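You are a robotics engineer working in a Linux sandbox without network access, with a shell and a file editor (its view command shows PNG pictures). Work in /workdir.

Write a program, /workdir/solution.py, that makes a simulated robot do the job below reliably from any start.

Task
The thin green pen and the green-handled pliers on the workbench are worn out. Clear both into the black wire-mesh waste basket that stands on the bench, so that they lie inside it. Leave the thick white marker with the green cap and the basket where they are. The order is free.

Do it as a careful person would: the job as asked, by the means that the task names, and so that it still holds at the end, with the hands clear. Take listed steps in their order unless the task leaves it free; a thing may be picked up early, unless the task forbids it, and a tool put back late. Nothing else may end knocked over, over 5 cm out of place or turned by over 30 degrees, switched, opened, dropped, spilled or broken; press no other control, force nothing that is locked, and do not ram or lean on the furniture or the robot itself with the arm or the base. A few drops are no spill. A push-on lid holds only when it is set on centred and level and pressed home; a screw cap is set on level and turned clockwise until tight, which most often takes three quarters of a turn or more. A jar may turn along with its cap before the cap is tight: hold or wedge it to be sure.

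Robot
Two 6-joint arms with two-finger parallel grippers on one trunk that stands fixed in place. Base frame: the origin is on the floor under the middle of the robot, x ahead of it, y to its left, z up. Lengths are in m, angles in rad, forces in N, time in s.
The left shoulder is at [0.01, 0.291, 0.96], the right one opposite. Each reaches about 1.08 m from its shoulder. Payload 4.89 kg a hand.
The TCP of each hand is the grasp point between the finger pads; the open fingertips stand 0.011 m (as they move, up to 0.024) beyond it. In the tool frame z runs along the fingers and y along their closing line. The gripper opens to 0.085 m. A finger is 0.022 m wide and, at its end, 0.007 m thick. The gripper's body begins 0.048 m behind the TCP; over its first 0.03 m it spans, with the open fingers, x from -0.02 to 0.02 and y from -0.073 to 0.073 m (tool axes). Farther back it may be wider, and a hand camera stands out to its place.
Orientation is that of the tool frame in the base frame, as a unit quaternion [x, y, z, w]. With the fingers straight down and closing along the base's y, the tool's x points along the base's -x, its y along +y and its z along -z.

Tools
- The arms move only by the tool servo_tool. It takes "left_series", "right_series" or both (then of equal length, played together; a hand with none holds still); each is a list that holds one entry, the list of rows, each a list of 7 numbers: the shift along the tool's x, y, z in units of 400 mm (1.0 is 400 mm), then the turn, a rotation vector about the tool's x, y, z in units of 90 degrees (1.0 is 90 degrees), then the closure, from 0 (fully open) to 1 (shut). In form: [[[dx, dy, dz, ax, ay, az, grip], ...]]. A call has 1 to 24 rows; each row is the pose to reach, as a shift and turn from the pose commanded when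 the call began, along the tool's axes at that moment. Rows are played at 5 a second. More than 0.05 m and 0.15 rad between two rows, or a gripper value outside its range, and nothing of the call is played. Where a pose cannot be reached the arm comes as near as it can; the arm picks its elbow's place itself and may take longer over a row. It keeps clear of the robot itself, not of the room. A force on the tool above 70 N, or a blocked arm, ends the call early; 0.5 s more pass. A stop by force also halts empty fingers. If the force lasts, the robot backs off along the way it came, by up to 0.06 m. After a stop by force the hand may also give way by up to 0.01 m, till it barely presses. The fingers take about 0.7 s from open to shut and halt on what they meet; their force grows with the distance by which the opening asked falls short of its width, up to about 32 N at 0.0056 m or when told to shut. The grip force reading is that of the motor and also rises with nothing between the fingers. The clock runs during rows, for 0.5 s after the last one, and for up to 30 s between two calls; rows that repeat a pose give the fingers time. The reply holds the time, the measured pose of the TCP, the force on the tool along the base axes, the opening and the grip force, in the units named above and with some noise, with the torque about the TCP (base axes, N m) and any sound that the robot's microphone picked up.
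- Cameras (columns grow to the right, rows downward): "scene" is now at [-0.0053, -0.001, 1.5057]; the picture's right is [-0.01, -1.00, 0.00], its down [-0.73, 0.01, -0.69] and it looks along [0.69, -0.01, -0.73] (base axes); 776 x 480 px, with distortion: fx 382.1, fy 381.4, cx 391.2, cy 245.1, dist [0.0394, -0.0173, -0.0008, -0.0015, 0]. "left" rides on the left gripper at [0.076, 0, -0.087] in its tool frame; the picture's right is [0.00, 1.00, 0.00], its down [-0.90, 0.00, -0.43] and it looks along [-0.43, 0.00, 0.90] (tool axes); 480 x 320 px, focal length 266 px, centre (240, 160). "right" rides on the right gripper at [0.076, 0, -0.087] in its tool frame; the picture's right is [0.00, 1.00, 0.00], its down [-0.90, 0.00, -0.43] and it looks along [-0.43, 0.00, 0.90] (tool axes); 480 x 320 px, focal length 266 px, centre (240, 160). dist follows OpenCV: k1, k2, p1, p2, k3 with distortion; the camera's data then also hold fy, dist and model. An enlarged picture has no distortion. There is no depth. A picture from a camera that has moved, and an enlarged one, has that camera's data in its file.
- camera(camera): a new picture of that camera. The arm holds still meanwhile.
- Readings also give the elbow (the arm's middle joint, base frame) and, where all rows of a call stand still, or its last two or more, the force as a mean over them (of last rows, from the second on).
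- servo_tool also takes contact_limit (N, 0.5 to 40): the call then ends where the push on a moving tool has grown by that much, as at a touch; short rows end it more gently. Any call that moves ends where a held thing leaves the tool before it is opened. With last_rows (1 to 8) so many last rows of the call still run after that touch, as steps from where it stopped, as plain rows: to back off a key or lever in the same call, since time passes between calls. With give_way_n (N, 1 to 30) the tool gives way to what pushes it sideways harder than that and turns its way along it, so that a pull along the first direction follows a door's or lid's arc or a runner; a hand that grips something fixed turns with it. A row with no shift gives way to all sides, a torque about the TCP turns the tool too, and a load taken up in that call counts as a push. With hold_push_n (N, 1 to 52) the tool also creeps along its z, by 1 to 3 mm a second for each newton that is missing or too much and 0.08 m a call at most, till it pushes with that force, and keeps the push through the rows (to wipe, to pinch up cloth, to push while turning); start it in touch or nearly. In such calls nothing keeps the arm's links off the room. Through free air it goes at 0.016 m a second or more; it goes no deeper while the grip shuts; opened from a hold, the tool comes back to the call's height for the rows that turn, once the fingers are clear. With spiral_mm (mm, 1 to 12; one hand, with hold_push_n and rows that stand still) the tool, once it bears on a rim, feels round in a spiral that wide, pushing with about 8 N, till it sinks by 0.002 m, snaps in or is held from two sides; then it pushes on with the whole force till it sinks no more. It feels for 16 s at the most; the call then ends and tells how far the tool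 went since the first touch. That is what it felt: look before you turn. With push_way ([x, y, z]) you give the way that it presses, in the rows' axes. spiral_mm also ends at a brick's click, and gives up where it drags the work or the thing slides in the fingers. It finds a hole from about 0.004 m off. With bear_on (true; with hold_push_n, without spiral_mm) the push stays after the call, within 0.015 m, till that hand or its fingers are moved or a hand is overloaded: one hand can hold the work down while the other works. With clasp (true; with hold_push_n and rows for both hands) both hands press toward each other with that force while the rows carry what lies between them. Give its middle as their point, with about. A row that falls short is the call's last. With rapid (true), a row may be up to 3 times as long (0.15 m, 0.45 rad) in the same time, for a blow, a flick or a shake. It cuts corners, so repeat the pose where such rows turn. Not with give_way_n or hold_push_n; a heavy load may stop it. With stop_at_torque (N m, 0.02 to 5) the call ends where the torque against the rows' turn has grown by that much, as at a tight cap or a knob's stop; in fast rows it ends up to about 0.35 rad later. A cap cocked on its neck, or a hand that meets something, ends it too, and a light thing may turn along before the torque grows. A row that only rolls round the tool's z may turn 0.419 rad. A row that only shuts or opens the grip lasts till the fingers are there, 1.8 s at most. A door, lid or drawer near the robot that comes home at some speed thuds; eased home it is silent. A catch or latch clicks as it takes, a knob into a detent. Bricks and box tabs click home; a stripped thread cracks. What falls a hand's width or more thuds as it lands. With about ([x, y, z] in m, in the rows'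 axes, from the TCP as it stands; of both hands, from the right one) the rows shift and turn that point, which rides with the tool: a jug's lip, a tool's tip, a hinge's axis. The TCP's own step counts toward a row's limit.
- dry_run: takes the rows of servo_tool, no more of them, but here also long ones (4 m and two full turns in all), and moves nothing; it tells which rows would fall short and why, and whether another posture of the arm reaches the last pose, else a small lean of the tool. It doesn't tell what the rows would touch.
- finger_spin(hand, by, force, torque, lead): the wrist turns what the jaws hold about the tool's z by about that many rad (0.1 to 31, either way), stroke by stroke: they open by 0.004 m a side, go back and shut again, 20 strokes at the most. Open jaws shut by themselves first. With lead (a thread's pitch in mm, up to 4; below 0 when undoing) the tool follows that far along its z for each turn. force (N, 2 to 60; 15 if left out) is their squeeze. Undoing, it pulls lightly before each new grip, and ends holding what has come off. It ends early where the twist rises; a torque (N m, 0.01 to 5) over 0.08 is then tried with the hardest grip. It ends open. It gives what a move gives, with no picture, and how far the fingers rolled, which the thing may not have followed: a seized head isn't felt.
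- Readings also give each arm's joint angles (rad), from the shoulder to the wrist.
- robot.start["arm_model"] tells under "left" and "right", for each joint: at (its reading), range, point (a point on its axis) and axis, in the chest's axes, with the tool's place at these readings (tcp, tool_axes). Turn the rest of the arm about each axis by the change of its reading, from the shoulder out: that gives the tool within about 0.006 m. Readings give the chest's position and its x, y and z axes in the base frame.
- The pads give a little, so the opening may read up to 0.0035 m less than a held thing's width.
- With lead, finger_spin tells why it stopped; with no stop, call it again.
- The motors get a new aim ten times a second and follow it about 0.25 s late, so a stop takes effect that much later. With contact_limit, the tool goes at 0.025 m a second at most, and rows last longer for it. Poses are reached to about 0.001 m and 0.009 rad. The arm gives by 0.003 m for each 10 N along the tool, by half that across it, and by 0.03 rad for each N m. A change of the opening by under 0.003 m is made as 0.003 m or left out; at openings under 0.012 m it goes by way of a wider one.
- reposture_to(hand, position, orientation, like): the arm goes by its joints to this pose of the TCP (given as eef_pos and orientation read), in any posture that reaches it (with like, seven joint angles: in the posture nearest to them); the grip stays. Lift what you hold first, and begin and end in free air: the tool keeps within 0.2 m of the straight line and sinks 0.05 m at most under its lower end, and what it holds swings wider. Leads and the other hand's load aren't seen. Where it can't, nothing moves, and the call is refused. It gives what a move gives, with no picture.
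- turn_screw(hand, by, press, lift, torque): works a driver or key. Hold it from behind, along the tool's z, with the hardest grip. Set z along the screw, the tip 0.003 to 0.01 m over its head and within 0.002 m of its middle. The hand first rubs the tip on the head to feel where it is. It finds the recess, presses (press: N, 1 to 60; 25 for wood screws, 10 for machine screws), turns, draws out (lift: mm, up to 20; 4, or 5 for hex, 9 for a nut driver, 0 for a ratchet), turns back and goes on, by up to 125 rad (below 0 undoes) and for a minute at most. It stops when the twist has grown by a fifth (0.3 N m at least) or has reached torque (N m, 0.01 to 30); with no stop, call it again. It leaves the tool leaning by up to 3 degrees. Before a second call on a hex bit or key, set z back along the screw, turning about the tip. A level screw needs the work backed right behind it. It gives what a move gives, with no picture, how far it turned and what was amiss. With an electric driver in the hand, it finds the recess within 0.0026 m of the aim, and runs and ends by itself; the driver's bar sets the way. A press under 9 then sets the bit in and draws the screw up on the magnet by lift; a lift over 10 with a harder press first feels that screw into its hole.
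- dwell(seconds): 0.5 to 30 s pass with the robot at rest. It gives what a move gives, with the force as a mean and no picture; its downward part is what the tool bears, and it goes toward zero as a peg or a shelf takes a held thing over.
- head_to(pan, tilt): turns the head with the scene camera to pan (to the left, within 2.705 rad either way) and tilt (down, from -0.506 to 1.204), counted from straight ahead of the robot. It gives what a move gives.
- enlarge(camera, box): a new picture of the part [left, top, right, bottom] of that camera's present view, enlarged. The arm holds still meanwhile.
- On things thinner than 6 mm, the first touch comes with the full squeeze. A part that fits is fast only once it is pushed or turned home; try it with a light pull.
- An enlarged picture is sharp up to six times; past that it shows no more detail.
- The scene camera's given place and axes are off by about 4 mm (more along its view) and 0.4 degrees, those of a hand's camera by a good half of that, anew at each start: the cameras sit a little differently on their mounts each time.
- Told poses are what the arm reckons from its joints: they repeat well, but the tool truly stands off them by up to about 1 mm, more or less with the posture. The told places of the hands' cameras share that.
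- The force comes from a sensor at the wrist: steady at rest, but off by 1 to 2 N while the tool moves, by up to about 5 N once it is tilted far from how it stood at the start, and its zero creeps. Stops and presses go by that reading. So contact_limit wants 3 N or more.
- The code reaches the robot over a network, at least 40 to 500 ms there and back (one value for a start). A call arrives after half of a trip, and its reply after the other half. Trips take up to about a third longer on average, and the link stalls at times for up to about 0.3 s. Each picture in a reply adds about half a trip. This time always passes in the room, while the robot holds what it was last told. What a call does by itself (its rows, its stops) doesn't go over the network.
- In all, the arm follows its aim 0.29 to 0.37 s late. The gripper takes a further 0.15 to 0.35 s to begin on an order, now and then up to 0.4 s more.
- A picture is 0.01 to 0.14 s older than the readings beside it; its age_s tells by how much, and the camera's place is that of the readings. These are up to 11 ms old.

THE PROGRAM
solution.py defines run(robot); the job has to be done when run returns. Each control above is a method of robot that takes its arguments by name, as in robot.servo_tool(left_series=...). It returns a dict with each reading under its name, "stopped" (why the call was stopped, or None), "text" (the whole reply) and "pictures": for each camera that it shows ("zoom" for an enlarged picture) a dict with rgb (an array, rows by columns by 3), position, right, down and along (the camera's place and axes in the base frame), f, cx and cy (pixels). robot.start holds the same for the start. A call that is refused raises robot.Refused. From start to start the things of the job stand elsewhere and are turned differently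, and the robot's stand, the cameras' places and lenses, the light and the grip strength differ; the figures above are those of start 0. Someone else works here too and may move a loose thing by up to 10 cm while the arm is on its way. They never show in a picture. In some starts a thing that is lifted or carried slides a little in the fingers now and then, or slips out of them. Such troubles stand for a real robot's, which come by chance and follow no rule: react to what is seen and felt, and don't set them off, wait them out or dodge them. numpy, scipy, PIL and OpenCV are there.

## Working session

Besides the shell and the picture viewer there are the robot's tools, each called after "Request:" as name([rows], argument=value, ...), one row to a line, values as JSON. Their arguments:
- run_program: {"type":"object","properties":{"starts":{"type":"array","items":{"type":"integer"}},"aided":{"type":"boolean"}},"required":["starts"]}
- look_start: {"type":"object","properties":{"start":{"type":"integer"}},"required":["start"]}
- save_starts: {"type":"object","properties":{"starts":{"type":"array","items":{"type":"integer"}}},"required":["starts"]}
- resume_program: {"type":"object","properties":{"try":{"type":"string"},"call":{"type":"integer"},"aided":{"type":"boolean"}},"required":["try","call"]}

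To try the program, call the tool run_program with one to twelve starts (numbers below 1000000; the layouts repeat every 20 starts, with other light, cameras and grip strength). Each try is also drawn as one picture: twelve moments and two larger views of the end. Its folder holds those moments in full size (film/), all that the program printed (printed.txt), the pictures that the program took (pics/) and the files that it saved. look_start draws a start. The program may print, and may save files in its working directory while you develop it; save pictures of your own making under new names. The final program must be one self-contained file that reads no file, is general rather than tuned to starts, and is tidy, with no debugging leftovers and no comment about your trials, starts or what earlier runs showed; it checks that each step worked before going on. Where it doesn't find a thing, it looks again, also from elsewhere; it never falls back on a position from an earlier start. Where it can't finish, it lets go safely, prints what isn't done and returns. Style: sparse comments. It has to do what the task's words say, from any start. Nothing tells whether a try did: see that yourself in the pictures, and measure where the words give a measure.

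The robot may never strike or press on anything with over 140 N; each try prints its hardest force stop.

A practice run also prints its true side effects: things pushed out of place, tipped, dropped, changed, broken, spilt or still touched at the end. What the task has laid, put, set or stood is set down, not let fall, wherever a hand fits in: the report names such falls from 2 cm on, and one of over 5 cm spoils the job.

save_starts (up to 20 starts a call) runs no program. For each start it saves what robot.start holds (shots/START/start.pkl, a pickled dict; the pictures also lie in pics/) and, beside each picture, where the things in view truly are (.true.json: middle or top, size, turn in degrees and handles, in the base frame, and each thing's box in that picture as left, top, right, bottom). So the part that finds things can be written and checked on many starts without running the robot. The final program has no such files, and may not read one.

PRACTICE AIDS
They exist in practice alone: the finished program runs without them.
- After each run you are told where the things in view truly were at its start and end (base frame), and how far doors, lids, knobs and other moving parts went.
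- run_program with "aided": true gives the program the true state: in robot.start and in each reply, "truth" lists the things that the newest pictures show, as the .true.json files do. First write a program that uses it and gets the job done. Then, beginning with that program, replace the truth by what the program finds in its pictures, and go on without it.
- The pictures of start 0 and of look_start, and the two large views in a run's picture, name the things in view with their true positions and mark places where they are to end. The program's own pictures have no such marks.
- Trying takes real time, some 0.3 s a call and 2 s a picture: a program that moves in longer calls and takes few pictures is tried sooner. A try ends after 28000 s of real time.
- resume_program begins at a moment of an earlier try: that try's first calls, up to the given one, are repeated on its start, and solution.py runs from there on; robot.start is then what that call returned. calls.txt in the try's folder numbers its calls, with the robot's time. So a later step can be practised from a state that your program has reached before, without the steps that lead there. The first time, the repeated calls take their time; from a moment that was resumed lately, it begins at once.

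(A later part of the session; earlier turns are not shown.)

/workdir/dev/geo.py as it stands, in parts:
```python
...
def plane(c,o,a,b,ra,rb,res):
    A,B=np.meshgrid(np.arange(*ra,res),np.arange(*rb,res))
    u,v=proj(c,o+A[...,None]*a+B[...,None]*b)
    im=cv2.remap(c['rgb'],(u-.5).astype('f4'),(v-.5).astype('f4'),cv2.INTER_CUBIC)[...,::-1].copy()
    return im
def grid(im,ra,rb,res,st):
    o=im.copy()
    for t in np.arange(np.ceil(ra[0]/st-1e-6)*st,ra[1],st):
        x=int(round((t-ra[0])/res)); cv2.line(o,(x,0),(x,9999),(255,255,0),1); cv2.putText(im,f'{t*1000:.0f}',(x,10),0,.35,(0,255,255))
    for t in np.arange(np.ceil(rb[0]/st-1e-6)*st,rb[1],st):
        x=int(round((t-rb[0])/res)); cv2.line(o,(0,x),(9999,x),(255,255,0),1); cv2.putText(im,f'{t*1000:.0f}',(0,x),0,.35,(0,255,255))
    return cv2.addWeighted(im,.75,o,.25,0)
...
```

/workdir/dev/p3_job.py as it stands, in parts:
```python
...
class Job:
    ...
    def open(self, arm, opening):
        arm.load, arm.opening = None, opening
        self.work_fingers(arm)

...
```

```bash
cd /workdir && cat dev/p2_arm.py
```

```text
# ---------------------------------------------------------------- arm geometry
# A pose is (x, y, z, yaw, lean x, lean y). With yaw and lean zero the fingers point down and the
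# camera is on the robot's side; the lean points where the wrist leans to.

DOWN = np.diag([-1.0, 1.0, -1.0])
FULL_OPENING = 0.0853
OVER_RIM = BENCH + 0.385
HOVER = 0.075
BASKET_GAP = 0.012
TOOL_LENGTH, WRIST_LENGTH, WRIST_OFFSET, UPPER_ARM, FOREARM = 0.242, 0.1, 0.134, 0.425, 0.392


def make_pose(xy, z, yaw=0.0, lean=(0.0, 0.0)):
    return np.r_[xy, z, yaw, lean]


def shifted(pose, shift):
    return pose + np.r_[shift, 0, 0, 0]


def tool_axes(poses):
    yaw, lean_x, lean_y = np.moveaxis(poses[..., 3:], -1, 0)
    lean = Rotation.from_rotvec(np.stack([-lean_y, lean_x, 0 * yaw], axis=-1))
    return (lean * Rotation.from_rotvec(np.multiply.outer(yaw, UP))).as_matrix() @ DOWN


def tip_reach(opening):
    """How far the fingertips stand beyond the TCP."""
    return np.sqrt(0.0572 ** 2 - (opening / 2 - 0.005) ** 2) - 0.0323


def hand_balls(opening):
    """Balls (x, y, z, radius) in the tool frame that cover the hand and its camera."""
    finger, knuckle = opening / 2, 0.052 + 0.12 * opening
    balls = [(0, 0, z, 0.04) for z in np.arange(-0.11, -0.2, -0.02)]
    balls += [(0.08, 0, -0.099, 0.025), (-0.04, 0, -0.09, 0.02), (-0.04, 0, -0.112, 0.02)]
    for a, b in product((-1, 1), repeat=2):
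        balls += [(a * 0.006, b * (finger + 0.003), tip_reach(opening) - 0.005, 0.006),
                  (a * 0.008, b * (finger + 0.014), -0.025, 0.012),
                  (a * 0.009, b * knuckle, -0.058, 0.013),
                  (a * 0.009, b * knuckle, -0.074, 0.013)]
    return np.array(balls)


def thing_balls(thing, spot, pose):
    """Balls that cover a thing, in the frame of the tool that has taken it at this pose."""
    radius = thing.height
    end, side = thing.half_length - radius, thing.width / 2 - radius
    flat = np.array([(end, 0), (0, side), (0, -side), (-end, side), (-end, -side)])
    axes = tool_axes(pose)
    middle = (np.r_[spot.xy, BENCH + radius] - pose[:3]) @ axes * [1, 0, 1]
    points = middle + flat @ heading(spot.yaw + np.array([0, np.pi / 2])) @ axes
    return np.c_[points, np.full(len(points), radius)]


def to_base(poses, points):
    return poses[:, None, :3] + np.einsum("nij,mj->nmi", tool_axes(poses), points)


class Arm:
    """One arm's reach and its clearance from the basket."""

    def __init__(self, start, side):
        self.side = side
        self.sign = 1 if side == "left" else -1
        self.base = np.add(start["chest position"], start["arm_model"][side]["point"][0])
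        self.rest = make_pose((0.5, 0.45 * self.sign), OVER_RIM + 0.03)
        self.opening = FULL_OPENING
        self.load = None

    def bearing(self, point):
        """The direction of the plane in which the arm bends when its wrist is over the point."""
        x, y = np.moveaxis(point[..., :2] - self.base[:2], -1, 0)
        return np.arctan2(y, x) + self.sign * np.arcsin(np.minimum(WRIST_OFFSET / np.hypot(x, y), 1))

    def links(self, poses):
        """Ball centres and radii that cover wrist and forearm, and which poses can be reached."""
        fingers = tool_axes(poses)[..., 2]
        top = poses[:, :3] - TOOL_LENGTH * fingers
        bearing = self.bearing(top)
        ahead = heading(bearing)
        left = np.cross(UP, ahead)
        corner = top - WRIST_LENGTH * unit(np.cross(fingers, left))
        wrist = corner + self.sign * WRIST_OFFSET * left
        stretch = np.linalg.norm(wrist - self.base, axis=-1)
        cosine = (stretch ** 2 + UPPER_ARM ** 2 - FOREARM ** 2) / (2 * stretch * UPPER_ARM)
        rise = np.arcsin((wrist - self.base)[:, 2] / stretch) + np.arccos(np.clip(cosine, -1, 1))
        elbow = self.base + UPPER_ARM * (np.cos(rise)[:, None] * ahead + np.outer(np.sin(rise), UP))
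        inward = -self.sign * 0.016 * left
        parts = ((top + 0.03 * fingers, top - 0.02 * fingers, 3, 0.048), (top, corner, 5, 0.052),
                 (corner, wrist, 7, 0.047), (wrist + inward, elbow + inward, 16, 0.063))
        centres = np.concatenate([np.linspace(a, b, n, axis=1) for a, b, n, _ in parts], axis=1)
        radii = np.concatenate([np.full(n, radius) for _, _, n, radius in parts])
        reachable = (stretch < UPPER_ARM + FOREARM - 0.018) & (np.abs(poses[:, 3] - bearing) < 2.75)
        return centres, radii, reachable

    def clearance(self, poses, basket, opening=None):
        """The least gap between the basket and arm, hand or load; -1 where out of reach."""
        balls = hand_balls(self.opening if opening is None else opening)
        if self.load is not None:
            balls = np.vstack([balls, self.load])
        centres, radii, reachable = self.links(poses)
        centres = np.concatenate([centres, to_base(poses, balls[:, :3])], axis=1)
        r = np.linalg.norm(centres[..., :2] - basket, axis=-1) - FOOT[0]
        z = centres[..., 2] - BENCH
        flare, height = RIM[0] - FOOT[0], RIM[1] + RIM[3] - RIM[2]
        t = np.clip((r * flare + z * height) / (flare ** 2 + height ** 2), 0, 1)
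        wall = np.interp(t, [0, 1], [FOOT[2], RIM[2]])
        gaps = np.hypot(r - t * flare, z - t * height) - wall - np.r_[radii, balls[:, 3]]
        return np.where(reachable, gaps.min(axis=1), -1.0)

    def way_clearance(self, poses, basket, opening=None):
        steps = np.concatenate([np.linspace(a, b, 30) for a, b in zip(poses, poses[1:])])
        return self.clearance(steps, basket, opening).min()

    def above(self, xy, z=OVER_RIM, yaw=0.0):
        """The most upright pose that reaches the point."""
        back = -heading(self.bearing(np.asarray(xy)))[:2]
        poses = np.array([make_pose(xy, z, yaw, lean * back) for lean in np.arange(0, 0.9, 0.05)])
        reachable = self.links(shifted(poses, 0.015 * UP))[2]
        return poses[reachable.argmax() if reachable.any() else -1]

    def beside(self, pose, basket):
        """A place near the pose where the hand can rise past the basket."""
        away = pose[:2] - basket
        return basket + unit(away) * np.clip(np.linalg.norm(away), 0.27, 0.32)

    def route(self, start, goal, basket):
        """Poses that lead to the goal round the basket, or None."""
        def ways_out(pose):
            if np.linalg.norm(pose[:2] - basket) < FOOT[0]:
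                return [[], [self.above(basket, yaw=pose[3])]]
            xy = self.beside(pose, basket)
            low, high = self.above(xy, pose[2] + 0.02, pose[3]), self.above(xy, yaw=pose[3])
            return [[], [high], [low], [low, high]]

        ways = [a + b + c[::-1] + [goal]
                for a, b, c in product(ways_out(start), ([], [self.rest]), ways_out(goal))]
        ways.sort(key=len)
        at_ends = self.clearance(np.array([start, goal]), basket).min()
        gaps = [self.way_clearance([start] + way, basket) for way in ways]
        enough = min(0.035, max(gaps) - 0.002)
        if enough < min(0.004, at_ends - 0.005):
            return None
        return next(way for way, gap in zip(ways, gaps) if gap >= enough)

    def plan_grasp(self, thing, spot, basket):
        """The cheapest grasp as (cost, gap to the basket, pose with the fingers shut)."""
        play = (thing.opening - thing.width) / 2 - 0.006
        flip, pitch, roll, hold, aside = lattice(
            [0, np.pi], span(0.6, 0.15), span(0.09, 0.045), thing.holds, [-play, 0, play]).T
        along, across = heading(spot.yaw + np.array([0, np.pi / 2]))[:, :2]
        xy = spot.xy + np.outer(hold, along) + np.outer(aside, across)
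        z = BENCH + 0.011 * np.abs(np.sin(pitch)) + thing.opening / 2 * np.abs(roll)
        bearing = self.bearing(spot.xy)
        yaw = bearing + wrap(spot.yaw + flip - bearing)
        poses = np.c_[xy, z, yaw, np.outer(pitch, along) + np.outer(roll, across)]
        fingers = np.c_[tool_axes(poses)[..., 2], np.zeros((len(poses), 3))]
        poses -= tip_reach(thing.width) * fingers
        gap = np.min([self.clearance(poses - back * fingers, basket, thing.opening)
                      for back in (0, HOVER / 2, HOVER)], axis=0)
        reach = thing.opening / 2 + np.array([0.001, 0.005, 0.009])
        prints = lattice(span(0.012, 0.004), np.r_[-reach, reach])
        clutter = spot.view.read(spot.view.clutter, np.c_[xy, yaw], prints)
        cost = (1.5 * np.abs(pitch) + 8 * np.abs(roll) + 30 * np.abs(aside) + 0.2 * np.abs(yaw)
                + 12 * np.abs(hold - thing.holds[0]) + 4 * clutter
                + np.interp(gap, [-1, 0, 0.005, 0.012, 0.035], [100, 8, 3, 0.6, 0])
                + 3 * np.linalg.norm(spot.xy - self.base[:2]))
        best = cost.argmin()
        return cost[best], gap[best], poses[best]

    def plan_release(self, thing, basket):
        """The pose that brings the load lowest in the basket before the wrist nears the rim."""
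        entry = self.above(basket)
        x, y, lean_x, lean_y = lattice(np.arange(-0.05, 0.031, 0.01), span(0.03, 0.01),
                                       np.arange(-0.2, 0.46, 0.05), span(0.1, 0.1)).T
        poses = np.c_[basket + np.c_[x, y], np.full(len(x), BENCH + 0.2), 0 * x, lean_x, lean_y]
        poses = poses[self.clearance(poses, basket, thing.opening) > BASKET_GAP]
        for step in (0.064, 0.032, 0.016, 0.008, 0.004, 0.002):
            lower = shifted(poses, -step * UP)
            free = self.clearance(lower, basket, thing.opening) > BASKET_GAP
            poses[free] = lower[free]
        load = to_base(poses, self.load[:, :3])
        own_side = self.sign * (load[..., 1].mean(axis=1) - basket[1])
        cost = load[..., 2].min(axis=1) + load[..., 2].mean(axis=1) - 0.3 * own_side
        for pose in poses[np.argsort(cost)]:
            if self.way_clearance([entry, pose], basket, thing.opening) > BASKET_GAP - 0.001:
                return pose
        return None
```

```bash
cd /workdir && cat dev/p3_job.py; cat dev/exp_head.py; cat dev/short.py; cat dev/t1.py; cat dev/t2.py
```

```text
# ---------------------------------------------------------------- the job

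class Trouble(Exception):
    """A step did not work out."""


class Job:
    def __init__(self, robot):
        self.robot = robot
        self.readings = robot.start
        self.arms = [Arm(robot.start, side) for side in ("left", "right")]
        self.basket = None
        self.basket_from_head = None

    # -- moving

    def pose(self, arm):
        position = np.array(self.readings[f"{arm.side}_eef_pos"])
        axes = Rotation.from_quat(self.readings[f"{arm.side}_orientation"]).as_matrix()
        lean = -axes[:2, 2] / np.sinc(np.arccos(min(-axes[2, 2], 1)) / np.pi)
        turn = tool_axes(make_pose((0, 0), 0, 0, lean)).T @ axes
        bearing = arm.bearing(position)
        return np.r_[position, bearing + wrap(np.arctan2(turn[0, 1], turn[0, 0]) - bearing), lean]

    def width(self, arm):
        return self.readings[f"{arm.side}_gripper_width"]

    def play(self, arm, poses, **options):
        here = self.pose(arm)
        axes = tool_axes(here)
        shifts = (poses[:, :3] - here[:3]) @ axes / 0.4
        turns = Rotation.from_matrix(axes.T @ tool_axes(poses)).as_rotvec() / (np.pi / 2)
        closure = 1.0 if arm.load is not None else np.clip(1 - arm.opening / FULL_OPENING, 0, 1)
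        rows = np.c_[shifts, turns, np.full(len(poses), closure)].tolist()
        self.readings = self.robot.servo_tool(**{f"{arm.side}_series": [rows]}, **options)
        print("DBG note", self.readings["time_s"], n) if (n := [l for l in self.readings["text"].split("\n") if ":" not in l]) else 0

    def move(self, arm, goal, step=0.045):
        """Goes straight to the pose, easing in and out."""
        while True:
            here = self.pose(arm)
            change = goal - here
            rows = np.pi / 2 * max(np.linalg.norm(change[:3]) / step, np.linalg.norm(change[3:]) / 0.14)
            parts = max(1, np.ceil(rows / 23))
            count = max(1, int(np.ceil(rows / parts)))
            eased = (1 - np.cos(np.pi * np.r_[1:count + 1, count] / count)) / 2
            self.play(arm, here + np.outer(eased / parts, change))
            if self.readings["stopped"]:
                raise Trouble(self.readings["stopped"])
            if parts == 1:
                break
        if np.linalg.norm(self.pose(arm)[:3] - goal[:3]) > 0.015:
            raise Trouble(f"the {arm.side} hand fell short of its aim")

    def feel(self, arm, goal):
        """Creeps toward the pose; tells whether a touch ended the way."""
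        here = self.pose(arm)
        count = int(np.clip(np.linalg.norm(goal[:3] - here[:3]) / 0.003, 1, 24))
        self.play(arm, np.linspace(here, goal, count + 1)[1:], contact_limit=4.5)
        return bool(self.readings["stopped"])

    def travel(self, arm, goal):
        way = arm.route(self.pose(arm), goal, self.basket)
        if way is None:
            raise Trouble("no clear way round the basket")
        for pose in way:
            self.move(arm, pose)

    def work_fingers(self, arm):
        for _ in range(3):
            before = self.width(arm)
            self.play(arm, np.tile(self.pose(arm), (2, 1)))
            if abs(self.width(arm) - before) < 0.001:
                break

    def open(self, arm, opening):
        arm.load, arm.opening = None, opening
        self.work_fingers(arm)

    def back_off(self, arm, distance=HOVER):
        here = self.pose(arm)
        self.move(arm, shifted(here, -distance * tool_axes(here)[:, 2]), step=0.02)

    def retire(self, arm):
        if self.pose(arm)[2] < BENCH + 0.07:
            self.back_off(arm)
        if np.linalg.norm(self.pose(arm) - arm.rest) > 0.03:
            self.travel(arm, arm.rest)

    # -- looking

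    def picture(self, camera):
        print("DBG truth", camera, self.readings["time_s"], [(t["name"][:6], t["centre"], t["yaw"], t["tilt"]) for t in self.robot.camera(camera=camera)["truth"] if t["name"] in ("pen", "pliers", "waste paper basket")]) if "truth" in self.robot.start else 0
        return self.robot.camera(camera=camera)["pictures"][camera]

    def close_up(self, camera, picture, area):
        u, v = project(picture, lattice(area[:2], area[2:], [BENCH]))
        height, width = picture["rgb"].shape[:2]
        box = np.clip([u.min(), v.min(), u.max(), v.max()], 0, [width, height] * 2).astype(int)
        if min(box[2:] - box[:2]) < 30:
            return picture
        return self.robot.enlarge(camera=camera, box=box.tolist())["pictures"]["zoom"]

    def locate_basket(self):
        for pan, tilt in ((0.0, 0.75), (0.25, 0.6), (-0.25, 0.6), (0.0, 0.9)):
            self.readings = self.robot.head_to(pan=pan, tilt=tilt)
            spot = find_basket(self.picture("scene"), BENCH_AREA)
            print("DBG basket", spot[:3])
            if spot.score > BASKET_SEEN:
                self.basket = self.basket_from_head = spot.xy
                return
        for arm in self.arms:
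            self.move(arm, make_pose((0.6, 0.1 * arm.sign), OVER_RIM + 0.1))
            spot = find_basket(self.picture(arm.side), BENCH_AREA)
            self.move(arm, arm.rest)
            if spot.score > BASKET_SEEN:
                self.basket = self.basket_from_head = spot.xy
                return
        raise Trouble("the basket was not found")

    def watch_basket(self):
        """Follows the basket with the head camera; tells whether it has been moved."""
        spot = find_basket(self.picture("scene"), around(self.basket_from_head, 0.14))
        print("DBG watch", spot[:3])
        if spot.score < BASKET_SEEN or np.linalg.norm(spot.xy - self.basket_from_head) < 0.008:
            return False
        self.basket = self.basket_from_head = spot.xy
        return True

    def centre_over_basket(self, arm):
        """Brings the hand over the basket and measures the basket's place with the hand camera."""
        for _ in range(4):
            self.travel(arm, arm.above(self.basket))
            spot = find_basket(self.picture(arm.side), around(self.basket, 0.14))
            print("DBG over", spot[:3])
            if spot.score < BASKET_SEEN:
                self.watch_basket()
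                continue
            shift, self.basket = np.linalg.norm(spot.xy - self.basket), spot.xy
            if shift < 0.03:
                return
        raise Trouble("the basket does not show under the hand")

    def in_basket(self, spot):
        return np.linalg.norm(spot.xy - self.basket) < FOOT[0] - 0.015

    def look_into_basket(self, arm, thing):
        area = around(self.basket, 0.12)
        picture = self.close_up(arm.side, self.picture(arm.side), area)
        spot = find_thing(picture, thing, area, BENCH + BASKET_FLOOR)
        print("DBG inside", thing.name, spot[:3])
        return spot.score > THING_SEEN_INSIDE and self.in_basket(spot)

    def search(self, thing):
        """Looks over the bench with the head camera, then with the hands from several places."""
        for arm in self.arms:
            self.retire(arm)
        self.watch_basket()
        scene = self.picture("scene")
        areas = [(*BENCH_AREA[:2], y - 0.34, y + 0.34) for y in (-0.48, 0.0, 0.48)]
        spot = max((find_thing(self.close_up("scene", scene, area), thing, area) for area in areas),
                   key=lambda spot: spot.score)
        print("DBG search", thing.name, spot[:3])
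        if spot.score > THING_SEEN:
            return spot
        for arm in self.arms:
            for x, y in ((0.65, 0.5), (0.85, 0.45), (0.8, 0.15), (0.6, 0.15)):
                self.travel(arm, arm.above((x, y * arm.sign)))
                spot = find_thing(self.picture(arm.side), thing, BENCH_AREA)
                print("DBG sweep", thing.name, spot[:3])
                if spot.score > THING_SEEN:
                    return spot
            self.retire(arm)
        return None

    # -- handling

    def check_hold(self, arm, thing):
        if not 0.6 * thing.width < self.width(arm) < thing.width + 0.006:
            raise Trouble(f"no hold on the {thing.name}")

    def choose_arm(self, thing, spot):
        arm = min(self.arms, key=lambda arm: arm.plan_grasp(thing, spot, self.basket)[0])
        for other in self.arms:
            if other is not arm:
                self.retire(other)
        return arm

    def hover(self, arm, thing, spot):
        """Brings the open hand over the thing until a close look agrees with the aim."""
        arm.opening = thing.opening
        measured = False
        for _ in range(6):
            _, gap, grasp = arm.plan_grasp(thing, spot, self.basket)
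            print("DBG plan", round(gap, 4), grasp.round(3))
            if gap < 0.03 and not measured:
                self.centre_over_basket(arm)
                measured = True
            elif gap < 0.003:
                raise Trouble(f"no room to grip the {thing.name}")
            else:
                self.travel(arm, shifted(grasp, -HOVER * tool_axes(grasp)[:, 2]))
                measured &= not self.watch_basket()
            seen = find_thing(self.picture(arm.side), thing, around(spot.xy, 0.22))
            print("DBG hover", seen[:3])
            if seen.score < THING_SEEN:
                if self.pose(arm)[2] < BENCH + 0.2:
                    raise Trouble(f"lost sight of the {thing.name}")
                continue
            spot = seen
            _, gap, grasp = arm.plan_grasp(thing, spot, self.basket)
            change = shifted(grasp, -HOVER * tool_axes(grasp)[:, 2]) - self.pose(arm)
            if (gap > (0.003 if measured else 0.025) and np.linalg.norm(change[:3]) < 0.035
                    and np.linalg.norm(change[3:]) < 0.25):
                return spot, grasp
        raise Trouble(f"could not line up with the {thing.name}")

    def pick(self, arm, thing, spot):
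        spot, grasp = self.hover(arm, thing, spot)
        fingers = tool_axes(grasp)[:, 2]
        growth = tip_reach(thing.width) - tip_reach(thing.opening)
        touch = shifted(grasp, growth * fingers)
        self.move(arm, shifted(touch, -0.024 * fingers), step=0.025)
        if not self.feel(arm, shifted(touch, 0.008 * fingers)):
            raise Trouble("the fingers did not meet the bench")
        early = self.pose(arm)[2] - touch[2]
        print("DBG touch", round(early, 4), self.readings["time_s"])
        # The fingers grow longer as they shut, so they first give way by that much.
        grasp = shifted(grasp, (early + 0.001) * UP)
        self.move(arm, grasp)
        arm.load = thing_balls(thing, spot, grasp)
        self.work_fingers(arm)
        print("DBG grip", self.width(arm), (self.pose(arm) - grasp).round(4), self.readings[f"{arm.side}_contact_force"])
        self.check_hold(arm, thing)
        self.back_off(arm, 0.055)
        self.check_hold(arm, thing)

    def deposit(self, arm, thing):
        self.watch_basket()
        here = self.pose(arm)
        xy = self.basket + [0.0, 0.25 * arm.sign]
        for z in (here[2], OVER_RIM):
            self.travel(arm, arm.above(xy, z))
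            self.check_hold(arm, thing)
        self.centre_over_basket(arm)
        self.check_hold(arm, thing)
        release = arm.plan_release(thing, self.basket)
        if release is None:
            raise Trouble("the hand does not fit into the basket")
        print("DBG release", release.round(3), to_base(release[None], arm.load[:, :3])[0, :, 2].round(3))
        entry = arm.above(self.basket)
        self.move(arm, entry)
        self.move(arm, entry + 0.85 * (release - entry), step=0.03)
        self.feel(arm, release)
        print("DBG low", self.readings["stopped"], self.width(arm), self.readings["time_s"])
        self.open(arm, thing.opening)
        self.move(arm, entry, step=0.03)

    def let_go(self, arm, thing):
        """Empties the hand: a load that is still up in the air is first lowered."""
        if arm.load is None:
            return
        here = self.pose(arm)
        if self.width(arm) > 0.004 and here[2] > BENCH + 0.045:
            inside = np.linalg.norm(here[:2] - self.basket) < FOOT[0] and here[2] < BENCH + RIM[1]
            if not inside:
                low = arm.above(self.basket + [0.0, 0.25 * arm.sign], BENCH + 0.09)
                self.travel(arm, low)
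                self.feel(arm, shifted(low, -0.075 * UP))
        self.open(arm, max(thing.opening, min(self.width(arm) + 0.015, FULL_OPENING)))

    def clear_away(self, thing):
        for _ in range(7):
            arm = None
            try:
                spot = self.search(thing)
                if spot is None:
                    print(f"Cannot find the {thing.name}.")
                    return False
                arm = self.choose_arm(thing, spot)
                if self.in_basket(spot):
                    self.centre_over_basket(arm)
                else:
                    self.pick(arm, thing, spot)
                    self.deposit(arm, thing)
                if self.look_into_basket(arm, thing):
                    return True
            except (Trouble, self.robot.Refused) as trouble:
                print(f"Trouble with the {thing.name}: {trouble}")
                print("DBG at", self.readings["time_s"], arm and self.pose(arm).round(3))
                if arm is not None:
                    self.let_go(arm, thing)
        return False


def run(robot):
    job = Job(robot)
    cleared = []
    try:
        for arm in job.arms:
            job.move(arm, arm.rest)
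        job.locate_basket()
        for thing in (PLIERS, PEN):
            if job.clear_away(thing):
                cleared.append(thing.name)
        for arm in job.arms:
            job.retire(arm)
    except (Trouble, robot.Refused) as trouble:
        print(f"Stopping: {trouble}")
    for thing in (PLIERS, PEN):
        print(f"{thing.name}: " + ("in the basket" if thing.name in cleared else "NOT DONE"))


import builtins
_log = open("dbg.txt", "w")
np.set_printoptions(suppress=True, precision=4, linewidth=200)
def print(*a):
    builtins.print(*a, file=_log, flush=True)
    if not str(a[0]).startswith("DBG"): builtins.print(*a)
import sys,re
for f in sys.argv[1:]:
    print('==',f); last=None
    for l in open(f):
        l=re.sub(r'np\.float\d+|array|[()\[\]\',]|DBG ','',l.rstrip()); l=re.sub(r'(\d\.\d{3})\d+',r'\1',l); l=re.sub(' +',' ',l)
        if l.startswith('truth'):
            k=l.split(' ',3)
            if len(k)<4 or k[3]==last: continue
            last=k[3]
        if l.startswith(('watch','sweep','plan','touch')): continue
        print(l[:150])
import sys,json,pickle,time; sys.path.insert(0,'dev')
from p1_see import *
for i in range(int(sys.argv[1]),int(sys.argv[2])):
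    s=pickle.load(open(f'shots/{i}/start.pkl','rb')); T={t['name']:t for t in json.load(open(f'shots/{i}/pics/000_scene.true.json'))['things']}
    p=s['pictures']['scene']; t=time.time(); b=find_basket(p,BENCH_AREA); t1=time.time()
    c=T['waste paper basket']['centre']
    f=max(find_basket(p,(.4,1.15,-.85,c[1]-.06)).score,find_basket(p,(.4,1.15,c[1]+.06,.85)).score)
    o=f"{i} B {b.score:.2f}/{f:.2f} {np.round((b.xy-c[:2])*1000)}"
    for th in (PLIERS,PEN):
        t2=time.time(); r=find_thing(p,th,BENCH_AREA); t3=time.time()
        v=TopView(p,BENCH_AREA,BENCH+th.height)
        for n in ('pen','pliers'): v.green[np.linalg.norm(v.xy-T[n]['centre'][:2],axis=-1)<.1]=0
        o+=f" | {th.name} {r.score:.2f}/{v.fit(th).score:.2f} {np.round((r.xy-T[th.name]['centre'][:2])*1000)} {np.degrees(wrap(r.yaw-np.radians(T[th.name]['yaw']))):.0f}"
    print(o,f'{t1-t:.1f} {t3-t2:.1f}')
import sys,json,pickle,time; sys.path.insert(0,'.')
from solution import *
np.set_printoptions(suppress=True,linewidth=200)
for i in range(20):
    s=pickle.load(open(f'shots/{i}/start.pkl','rb')); T={t['name']:t for t in json.load(open(f'shots/{i}/pics/000_scene.true.json'))['things']}
    b=np.array(T['waste paper basket']['centre'][:2])
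    for th,side in ((PLIERS,'left'),(PEN,'right')):
        a=Arm(s,side); v=TopView(s['pictures']['scene'],(0,.01,0,.01),.78); y=np.radians(T[th.name]['yaw'])
        sp=Spot(np.array(T[th.name]['centre'][:2])+(.007 if th is PLIERS else 0)*heading(y+np.pi/2)[:2],y,1,v)
        t=time.time(); c,gap,g=a.plan_grasp(th,sp,b); a.opening=th.opening
        w=a.route(a.rest,shifted(g,-HOVER*tool_axes(g)[:,2]),b)
        a.load=thing_balls(th,sp,g); r=a.plan_release(th,b); l=to_base(r[None],a.load[:,:3])[0,:,2]-th.height-.784
        print(i,th.name,round(gap,3),g.round(2),len(w),'rel',(r-np.r_[b,0,0,0,0]).round(3),l.min().round(3),l[1].round(3),round(time.time()-t,1))
```

```bash
cd /workdir && cat dev/mt.py dev/geo.py; ls runs/006_start3 runs/006_start3/pics | head -100; cat runs/006_start3/pics/041_left.json | head -c 1500
```

```text
import sys,cv2,numpy as np
out,cols,w=sys.argv[1],int(sys.argv[2]),int(sys.argv[3]); fs=sys.argv[4:]
ims=[]
for f in fs:
    im=cv2.imread(f); h=int(w*2/3); s=min(w/im.shape[1],h/im.shape[0])
    im=cv2.resize(im,None,fx=s,fy=s,interpolation=cv2.INTER_AREA if s<1 else cv2.INTER_CUBIC)
    c=np.zeros((h,w,3),np.uint8); c[:min(h,im.shape[0]),:min(w,im.shape[1])]=im[:h,:w]
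    cv2.putText(c,f.split('/')[-1],(3,14),0,0.45,(0,255,255),1); ims.append(c)
while len(ims)%cols: ims.append(np.zeros_like(ims[0]))
cv2.imwrite(out,np.vstack([np.hstack(ims[i:i+cols]) for i in range(0,len(ims),cols)]))
import pickle, numpy as np, cv2
from scipy.spatial.transform import Rotation as Rot
def proj(c,P):
    d=P-c['position']; z=d@c['along']; x=d@c['right']/z; y=d@c['down']/z
    if c.get('dist') is not None:
        k1,k2,p1,p2,k3=c['dist']; r=x*x+y*y; k=1+k1*r+k2*r*r+k3*r**3
        x,y=x*k+2*p1*x*y+p2*(r+2*x*x), y*k+p1*(r+2*y*y)+2*p2*x*y
    return c['f']*x+c['cx'], c.get('fy',c['f'])*y+c['cy']
def plane(c,o,a,b,ra,rb,res):
    A,B=np.meshgrid(np.arange(*ra,res),np.arange(*rb,res))
    u,v=proj(c,o+A[...,None]*a+B[...,None]*b)
    im=cv2.remap(c['rgb'],(u-.5).astype('f4'),(v-.5).astype('f4'),cv2.INTER_CUBIC)[...,::-1].copy()
    return im
def grid(im,ra,rb,res,st):
    o=im.copy()
    for t in np.arange(np.ceil(ra[0]/st-1e-6)*st,ra[1],st):
        x=int(round((t-ra[0])/res)); cv2.line(o,(x,0),(x,9999),(255,255,0),1); cv2.putText(im,f'{t*1000:.0f}',(x,10),0,.35,(0,255,255))
    for t in np.arange(np.ceil(rb[0]/st-1e-6)*st,rb[1],st):
        x=int(round((t-rb[0])/res)); cv2.line(o,(0,x),(9999,x),(255,255,0),1); cv2.putText(im,f'{t*1000:.0f}',(0,x),0,.35,(0,255,255))
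    return cv2.addWeighted(im,.75,o,.25,0)
def L(f): return list(pickle.load(open(f,'rb'))['pictures'].values())[0]
if __name__=='__main__':
    D='runs/002_start0/'
    ims=[]
    for f in ('01_side2','02_front'):
        ra,rb=(-.1,.2),(-.32,.04)
        ims.append(grid(plane(L(D+f+'.pkl'),np.array([.45,-.05,1.36]),np.array([0,-1.,0]),np.array([0,0,-1.]),ra,rb,.0005),ra,rb,.0005,.02))
    for f,c,y in (('08_pliers_lo',[0.714,0.348,0.79],-177),('13_pen_lo',[0.598,-0.374,0.785],-93)):
        y=np.radians(y); a=np.array([np.cos(y),np.sin(y),0]); b=np.array([-np.sin(y),np.cos(y),0])
        ra,rb=(-.045,.045),(-.108,.108)
        ims.append(grid(plane(L(D+f+'.pkl'),np.array(c),b,a,ra,rb,.0003),ra,rb,.0003,.01)[:720])
    cv2.imwrite('dev/a.png',np.hstack([i[:720] for i in ims]))
    ims=[]
    for f in ('10_basket','15_basket'):
      for z in (1.065,.785):
        ra=rb=(-.15,.15)
        ims.append(grid(plane(L(D+f+'.pkl'),np.array([.683,-.034,z]),np.array([0,1.,0]),np.array([1.,0,0]),ra,rb,.00065),ra,rb,.00065,.02))
    cv2.imwrite('dev/b.png',np.hstack(ims))
runs/006_start3:
calls.txt
film
film.png
pics
printed.txt
solution.py

runs/006_start3/pics:
000_left.json
000_left.png
000_right.json
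000_right.png
000_scene.json
000_scene.png
005_scene.json
005_scene.png
006_scene.json
006_scene.png
007_scene.json
007_scene.png
008_scene.json
008_scene.png
009_scene.json
009_scene.png
010_scene.json
010_scene.png
011_zoom.json
011_zoom.png
012_zoom.json
012_zoom.png
013_zoom.json
013_zoom.png
016_scene.json
016_scene.png
017_scene.json
017_scene.png
018_left.json
018_left.png
019_left.json
019_left.png
032_scene.json
032_scene.png
033_scene.json
033_scene.png
034_scene.json
034_scene.png
035_scene.json
035_scene.png
036_zoom.json
036_zoom.png
037_zoom.json
037_zoom.png
038_zoom.json
038_zoom.png
040_left.json
040_left.png
041_left.json
041_left.png
044_left.json
044_left.png
045_left.json
045_left.png
048_left.json
048_left.png
049_left.json
049_left.png
051_left.json
051_left.png
052_left.json
052_left.png
056_right.json
056_right.png
057_right.json
057_right.png
060_right.json
060_right.png
061_right.json
061_right.png
063_right.json
063_right.png
064_right.json
064_right.png
067_right.json
067_right.png
068_right.json
068_right.png
071_scene.json
071_scene.png
072_scene.json
072_scene.png
073_scene.json
073_scene.png
074_scene.json
074_scene.png
075_zoom.json
075_zoom.png
076_zoom.json
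076_zoom.png
077_zoom.json
{"position": [0.5741, 0.5012, 1.2524], "right": [0.0016, 1.0, -0.0023], "down": [0.9014, -0.0004, 0.4328], "along": [0.4328, -0.0028, -0.9014], "f": 266.3, "cx": 240.0, "cy": 160.0, "age_s": 0.076}
```

View /workdir/runs/006_start3/pics/041_left.png

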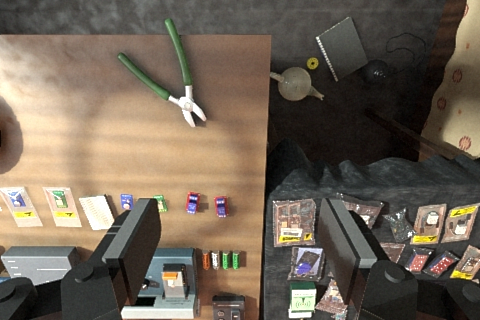

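View /workdir/start0/pics/000_scene.png

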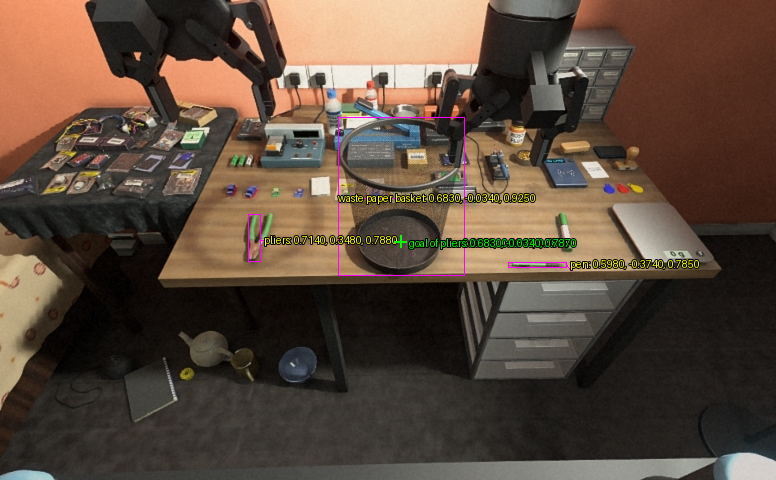

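```bash
cd /workdir && cat > dev/ld.py <<'E'
import json,numpy as np,cv2
def load(f):
    f=f.rsplit('.',1)[0] if f.endswith(('.png','.json')) else f
    c=json.load(open(f+'.json'))
    for k in ('position','right','down','along'): c[k]=np.array(c[k])
    c['rgb']=cv2.imread(f+'.png')[...,::-1].copy()
    return c
E
cat > /tmp/a.py <<'E'
import sys; sys.path.insert(0,'dev')
from geo import *; from ld import load
ims=[]
for f,c in (('runs/006_start3/pics/041_left',(.62,.37)),('runs/006_start3/pics/019_left',(.68,.35))):
    p=load(f); ra=rb=(-.14,.14)
    ims.append(grid(plane(p,np.array([*c,.788]),np.array([0,1.,0]),np.array([1.,0,0]),ra,rb,.0004),ra,rb,.0004,.02))
cv2.imwrite('dev/a.png',np.hstack(ims))
E
python3 /tmp/a.py; python3 dev/short.py runs/006_start3/printed.txt | head -40; cat shots/0/pics/000_scene.true.json | head -c 2500
```

```text
== runs/006_start3/printed.txt
truth scene 8.1 pen 0.618 -0.416 0.785 91.0 0 waste 0.72 -0.05 0.925 -90.0 0 pliers 0.642 0.447 0.788 69.0 1
basket 0.711 -0.042 0.0 0.600
search pliers 0.624 0.446 1.204 0.866
hover 0.633 0.450 1.209 0.745
grip 0.0 -0.000 0.000 0.001 0.001 0.002 -0.000 -2.1 -0.6 5.9
Trouble with the pliers: no hold on the pliers
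at 32.2 6.340e-01 4.550e-01 8.040e-01 1.211e+00 3.000e-03 -1.000e-03
truth scene 42.5 pen 0.618 -0.416 0.785 91.0 0 waste 0.72 -0.05 0.925 -90.0 0 pliers 0.662 0.371 0.788 43.0 1
search pliers 0.630 0.392 0.334 0.381
Cannot find the pliers.
search pen 0.567 0.393 -2.847 0.784
hover 0.574 0.394 -2.834 0.758
grip 0.013 0.000 0. -0.000 0.004 0.002 -0.001 -0.5 -0.9 0.2
truth scene 108.6 pen 0.618 -0.416 0.785 91.0 0 waste 0.72 -0.05 0.925 -90.0 0 pliers 0.661 0.372 0.843 42.0 1
truth left 119.1 pen 0.618 -0.416 0.785 91.0 0 waste 0.72 -0.05 0.925 -90.0 0 pliers 0.783 -0.072 1.159 -1.0 9
over 0.72 -0.048 0.0 0.745
release 0.71 -0.018 0.872 0. 0.3 0. 0.872 0.852 0.852 0.833 0.833
low None 0.013 129.2
truth left 136.8 pen 0.618 -0.416 0.785 91.0 0 waste 0.74 -0.054 0.925 -83.0 0 pliers 0.754 -0.058 0.792 -16.0 1
inside pen 0.684 -0.049 2.929 0.606
pliers: NOT DONE
pen: in the basket
{"time_s": 0.0, "things": [{"name": "pen", "centre": [0.598, -0.374, 0.785], "size": [0.142, 0.012, 0.01], "yaw": -93.0, "tilt": 0, "foot_top_z": [0.78, 0.79], "box": [508, 262, 566, 267]}, {"name": "waste paper basket", "centre": [0.683, -0.034, 0.925], "size": [0.26, 0.26, 0.29], "yaw": -172.0, "tilt": 0, "foot_top_z": [0.78, 1.07], "box": [338, 117, 464, 275]}, {"name": "pliers", "centre": [0.714, 0.348, 0.788], "size": [0.173, 0.04, 0.016], "yaw": -177.0, "tilt": 1, "foot_top_z": [0.778, 0.797], "handles": [[0.754, 0.342, 0.787]], "box": [248, 214, 260, 261]}]}
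```

View /workdir/dev/a.png

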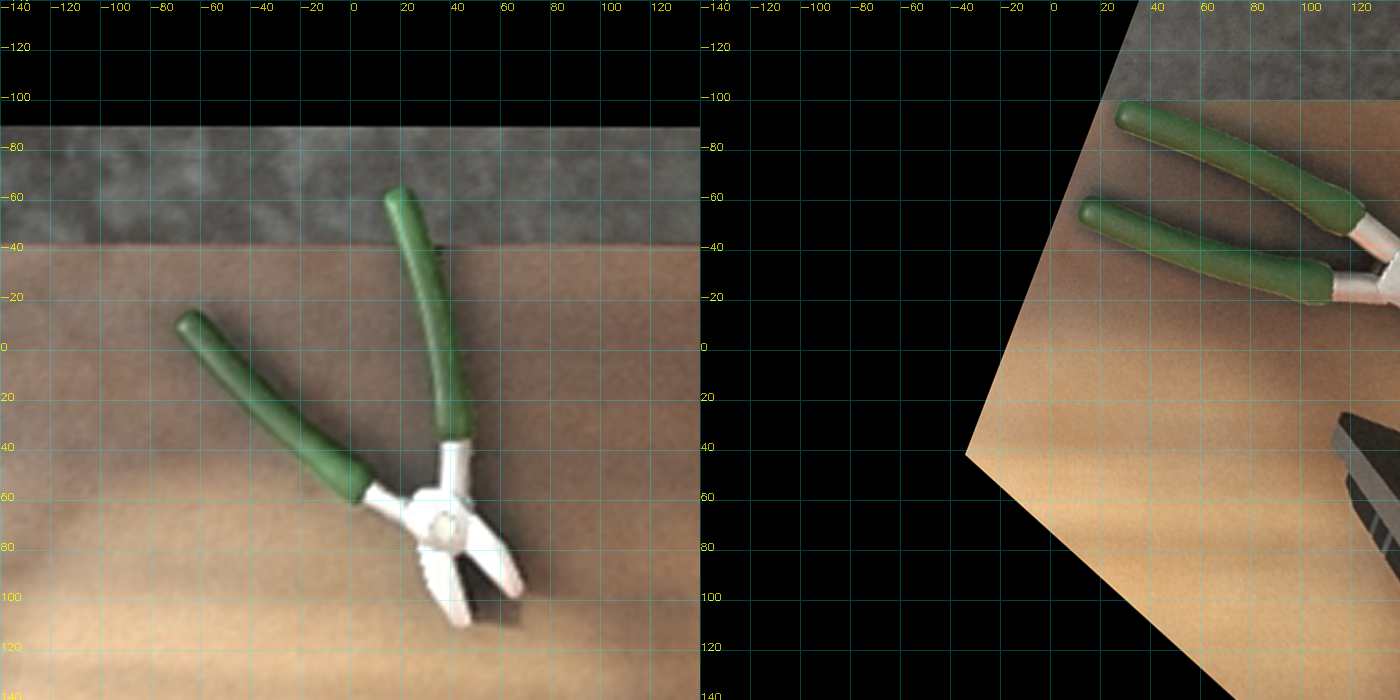

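```bash
cd /workdir && for s in 1 2 5 6; do python3 dev/short.py runs/006_start$s/printed.txt | grep -v -E '^(hover|over|release|search|basket)' | sed 's/waste [^p]*//' | cut -c1-130; done
```

```text
== runs/006_start1/printed.txt
truth scene 8.2 pen 0.753 -0.176 0.785 98.0 0 pliers 0.77 0.424 0.788 -19.0 1
grip 0.050 -0.000 -0.000 0.000 0.002 0.004 0.001 0.0 -0.2 -0.3
Trouble with the pliers: stopped in row 5 left hand: the held thing left the tool; the commanded pose is now the measured one
at 32.0 0.771 0.431 0.854 -0.332 -0. -0. 
grip 0.050 -0.000 0.000 0. -0.000 -0.005 0.001 -0.3 -0.3 0.1
Trouble with the pliers: stopped in row 6 left hand: the held thing left the tool; the commanded pose is now the measured one
at 69.1 0.771 0.431 0.858 -0.33 -0.006 0.001
truth scene 85.8 pen 0.753 -0.176 0.785 98.0 0 pliers 0.759 0.426 0.788 -19.0 1
grip 0.049 0.000 0.000 -0.000 0.004 0.001 -0.002 0.0 -0.5 2.1
Trouble with the pliers: stopped in row 6 left hand: the held thing left the tool; the commanded pose is now the measured one
at 106.2 0.761 0.432 0.856 -0.34 -0.006 -0.001
truth scene 123.0 pen 0.753 -0.176 0.785 98.0 0 pliers 0.758 0.425 0.788 -17.0 1
grip 0.049 0.000 0.000 -0.000 -0.005 -0. -0. 0.2 -0.7 -0.4
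truth scene 143.0 pen 0.753 -0.176 0.785 98.0 0 pliers 0.758 0.424 0.843 -17.0 1
Trouble with the pliers: stopped in row 4 left hand: the held thing left the tool; the commanded pose is now the measured one
at 145.0 0.78 0.339 0.856 -0.088 -0. -0.004
truth scene 161.0 pen 0.753 -0.176 0.785 98.0 0 pliers 0.749 0.413 0.788 -19.0 1
grip 0.049 -0.000 -0.000 -0.000 0.003 -0.008 -0.000 0.4 -0.9 0.0
Trouble with the pliers: stopped in row 5 left hand: the held thing left the tool; the commanded pose is now the measured one
at 181.3 0.751 0.419 0.855 -0.336 -0.002 -0.002
truth scene 198.0 pen 0.753 -0.176 0.785 98.0 0 pliers 0.749 0.415 0.788 -20.0 1
grip 0.049 0.000 0. -0.000 -0.000 0.001 -0.002 0.2 -1.1 0.0
truth scene 218.1 pen 0.753 -0.176 0.785 98.0 0 pliers 0.75 0.414 0.843 -20.0 1
truth left 226.9 pen 0.753 -0.176 0.785 98.0 0 pliers 0.791 0.043 1.152 0.0 12
low None 0.049 235.6
truth left 242.3 pen 0.753 -0.176 0.785 98.0 0 pliers 0.759 0.051 0.792 0.0 1
inside pliers 0.760 0.060 0.009 0.480
grip 0.01 0.000 -0.000 0. -0.005 0.004 -0.001 -0.3 -1.1 -0.1
Trouble with the pen: stopped in row 6 right hand: the held thing left the tool; the commanded pose is now the measured one
at 266.2 7.470e-01 -1.730e-01 8.610e-01 1.708e+00 4.000e-03 -1.000e-03
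truth scene 274.0 pen 0.749 -0.175 0.785 99.0 18 pliers 0.759 0.051 0.792 0.0 1
grip 0.01 -0.000 0.000 -0.000 0.007 0.005 0.006 0.1 -0.6 -0.4
truth scene 293.0 pen 0.744 -0.175 0.84 98.0 1 pliers 0.759 0.051 0.792 0.0 1
truth right 304.4 pen 0.77 0.052 1.145 -1.0 18 pliers 0.759 0.051 0.792 0.0 1
low None 0.009 313.1
truth right 319.8 pen 0.763 0.021 0.789 2.0 18 pliers 0.759 0.051 0.792 0.0 1
inside pen 0.762 0.072 1.805 0.266
inside pen 0.762 0.074 1.817 0.267
inside pen 0.762 0.078 1.782 0.228
inside pen 0.760 0.074 1.864 0.251
inside pen 0.759 0.074 1.867 0.267
inside pen 0.762 0.075 1.802 0.281
pliers: in the basket
pen: NOT DONE
== runs/006_start2/printed.txt
truth scene 8.2 pen 0.649 -0.201 0.785 -36.0 0 pliers 0.652 0.416 0.788 -108.0 1
grip 0.0 0.001 -0.000 0.002 -0.001 -0.011 -0.001 2.7 -0.7 4.4
Trouble with the pliers: no hold on the pliers
at 30.2 6.610e-01 4.140e-01 8.170e-01 1.253e+00 -1.200e-02 -1.000e-03
truth scene 40.3 pen 0.649 -0.201 0.785 -36.0 0 pliers 0.652 0.365 0.788 -74.0 1
grip 0.05 -0. -0.000 0. 0.004 -0.002 0.006 -0.9 -0.2 -0.3
truth scene 61.7 pen 0.649 -0.201 0.785 -36.0 0 pliers 0.651 0.366 0.842 -74.0 1
truth left 73.0 pen 0.649 -0.201 0.785 -36.0 0 pliers 0.704 0.043 1.15 0.0 1
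Trouble with the pliers: stopped in row 13 left hand: the held thing left the tool; the commanded pose is now the measured one
at 78.5 0.722 0.058 0.924 -0.002 0.21 0.082
truth scene 89.0 pen 0.649 -0.201 0.785 -36.0 0 pliers 0.708 0.046 0.792 -1.0 1
inside pliers 0.707 0.051 -0.024 0.724
grip 0.01 -0.000 -0.000 0.000 0.004 0.004 -0.005 1.4 0.3 -0.8
truth scene 124.4 pen 0.65 -0.201 0.84 -36.0 1 pliers 0.708 0.046 0.792 -1.0 1
truth right 134.3 pen 0.719 0.049 1.144 -1.0 11 pliers 0.708 0.046 0.792 -1.0 1
low None 0.009 144.0
truth right 151.3 pen 0.702 0.018 0.789 0.0 0 pliers 0.708 0.046 0.792 -1.0 1
inside pen 0.685 0.075 3.007 0.469
pliers: in the basket
pen: in the basket
== runs/006_start5/printed.txt
truth scene 8.8 pen 0.593 -0.304 0.785 105.0 0 pliers 0.582 0.362 0.788 -66.0 1
grip 0.049 -0.000 -0.000 -0.000 -0.000 -0.003 -0.002 -0.6 -0.2 -1.0
truth scene 38.9 pen 0.593 -0.304 0.785 105.0 0 pliers 0.582 0.362 0.843 -66.0 1
Trouble with the pliers: stopped in row 10 left hand: the held thing left the tool; the commanded pose is now the measured one
at 47.2 0.678 0.199 1.146 0.004 -0. -0. 
truth scene 54.5 pen 0.593 -0.304 0.785 105.0 0 pliers 0.673 0.196 0.788 15.0 1
grip 0.050 -0.000 -0.000 0.000 -0.005 -0.006 0.003 -0.6 0.5 -1.2
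truth scene 80.3 pen 0.593 -0.304 0.785 105.0 0 pliers 0.673 0.197 0.842 15.0 1
truth left 90.3 pen 0.593 -0.304 0.785 105.0 0 pliers 0.68 -0.059 1.15 -1.0 3
low None 0.050 101.1
truth left 109.1 pen 0.593 -0.304 0.785 105.0 0 pliers 0.674 -0.036 0.792 -1.0 1
inside pliers 0.671 -0.027 -0.009 0.789
grip 0.01 0.000 -0.000 -0.000 0.004 0.008 0.001 0.3 0.5 -0.3
truth scene 168.6 pen 0.593 -0.304 0.84 105.0 1 pliers 0.674 -0.036 0.792 -1.0 1
truth right 181.0 pen 0.674 -0.047 1.145 -180.0 2 pliers 0.674 -0.036 0.792 -1.0 1
low None 0.009 192.0
truth right 199.7 pen 0.652 -0.099 0.789 -178.0 179 pliers 0.674 -0.036 0.792 -1.0 1
inside pen 0.648 -0.097 -3.111 0.798
pliers: in the basket
pen: in the basket
== runs/006_start6/printed.txt
truth scene 6.8 pen 0.589 -0.205 0.785 43.0 0 pliers 0.661 0.298 0.788 52.0 1
grip 0.05 0.000 -0.000 0.000 -0.002 -0.003 -0.001 -0.3 0.7 2.6
truth scene 27.7 pen 0.589 -0.205 0.785 43.0 0 pliers 0.659 0.298 0.842 52.0 1
truth left 37.2 pen 0.589 -0.205 0.785 43.0 0 pliers 0.672 -0.005 1.148 -1.0 4
low stopped in row 9 left hand: the held thing left the tool; the commanded pose is now the measured one 0.036 44.4
truth left 51.4 pen 0.589 -0.205 0.785 43.0 0 pliers 0.659 -0.012 0.792 2.0 1
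inside pliers 0.656 -0.003 0.042 0.772
grip 0.01 -0. 0.000 -0.000 0.002 -0.006 0.006 0.0 0.0 -0.3
truth scene 73.7 pen 0.588 -0.205 0.84 42.0 1 pliers 0.659 -0.012 0.792 2.0 1
truth right 82.7 pen 0.667 -0.001 1.145 0.0 1 pliers 0.659 -0.012 0.792 2.0 1
low stopped in row 14 right hand: the held thing left the tool; the commanded pose is now the measured one 0.0 91.7
truth right 98.6 pen 0.66 -0.056 0.79 -16.0 72 pliers 0.659 -0.012 0.792 2.0 1
inside pen 0.660 -0.056 -0.296 0.442
pliers: in the basket
pen: in the basket
```

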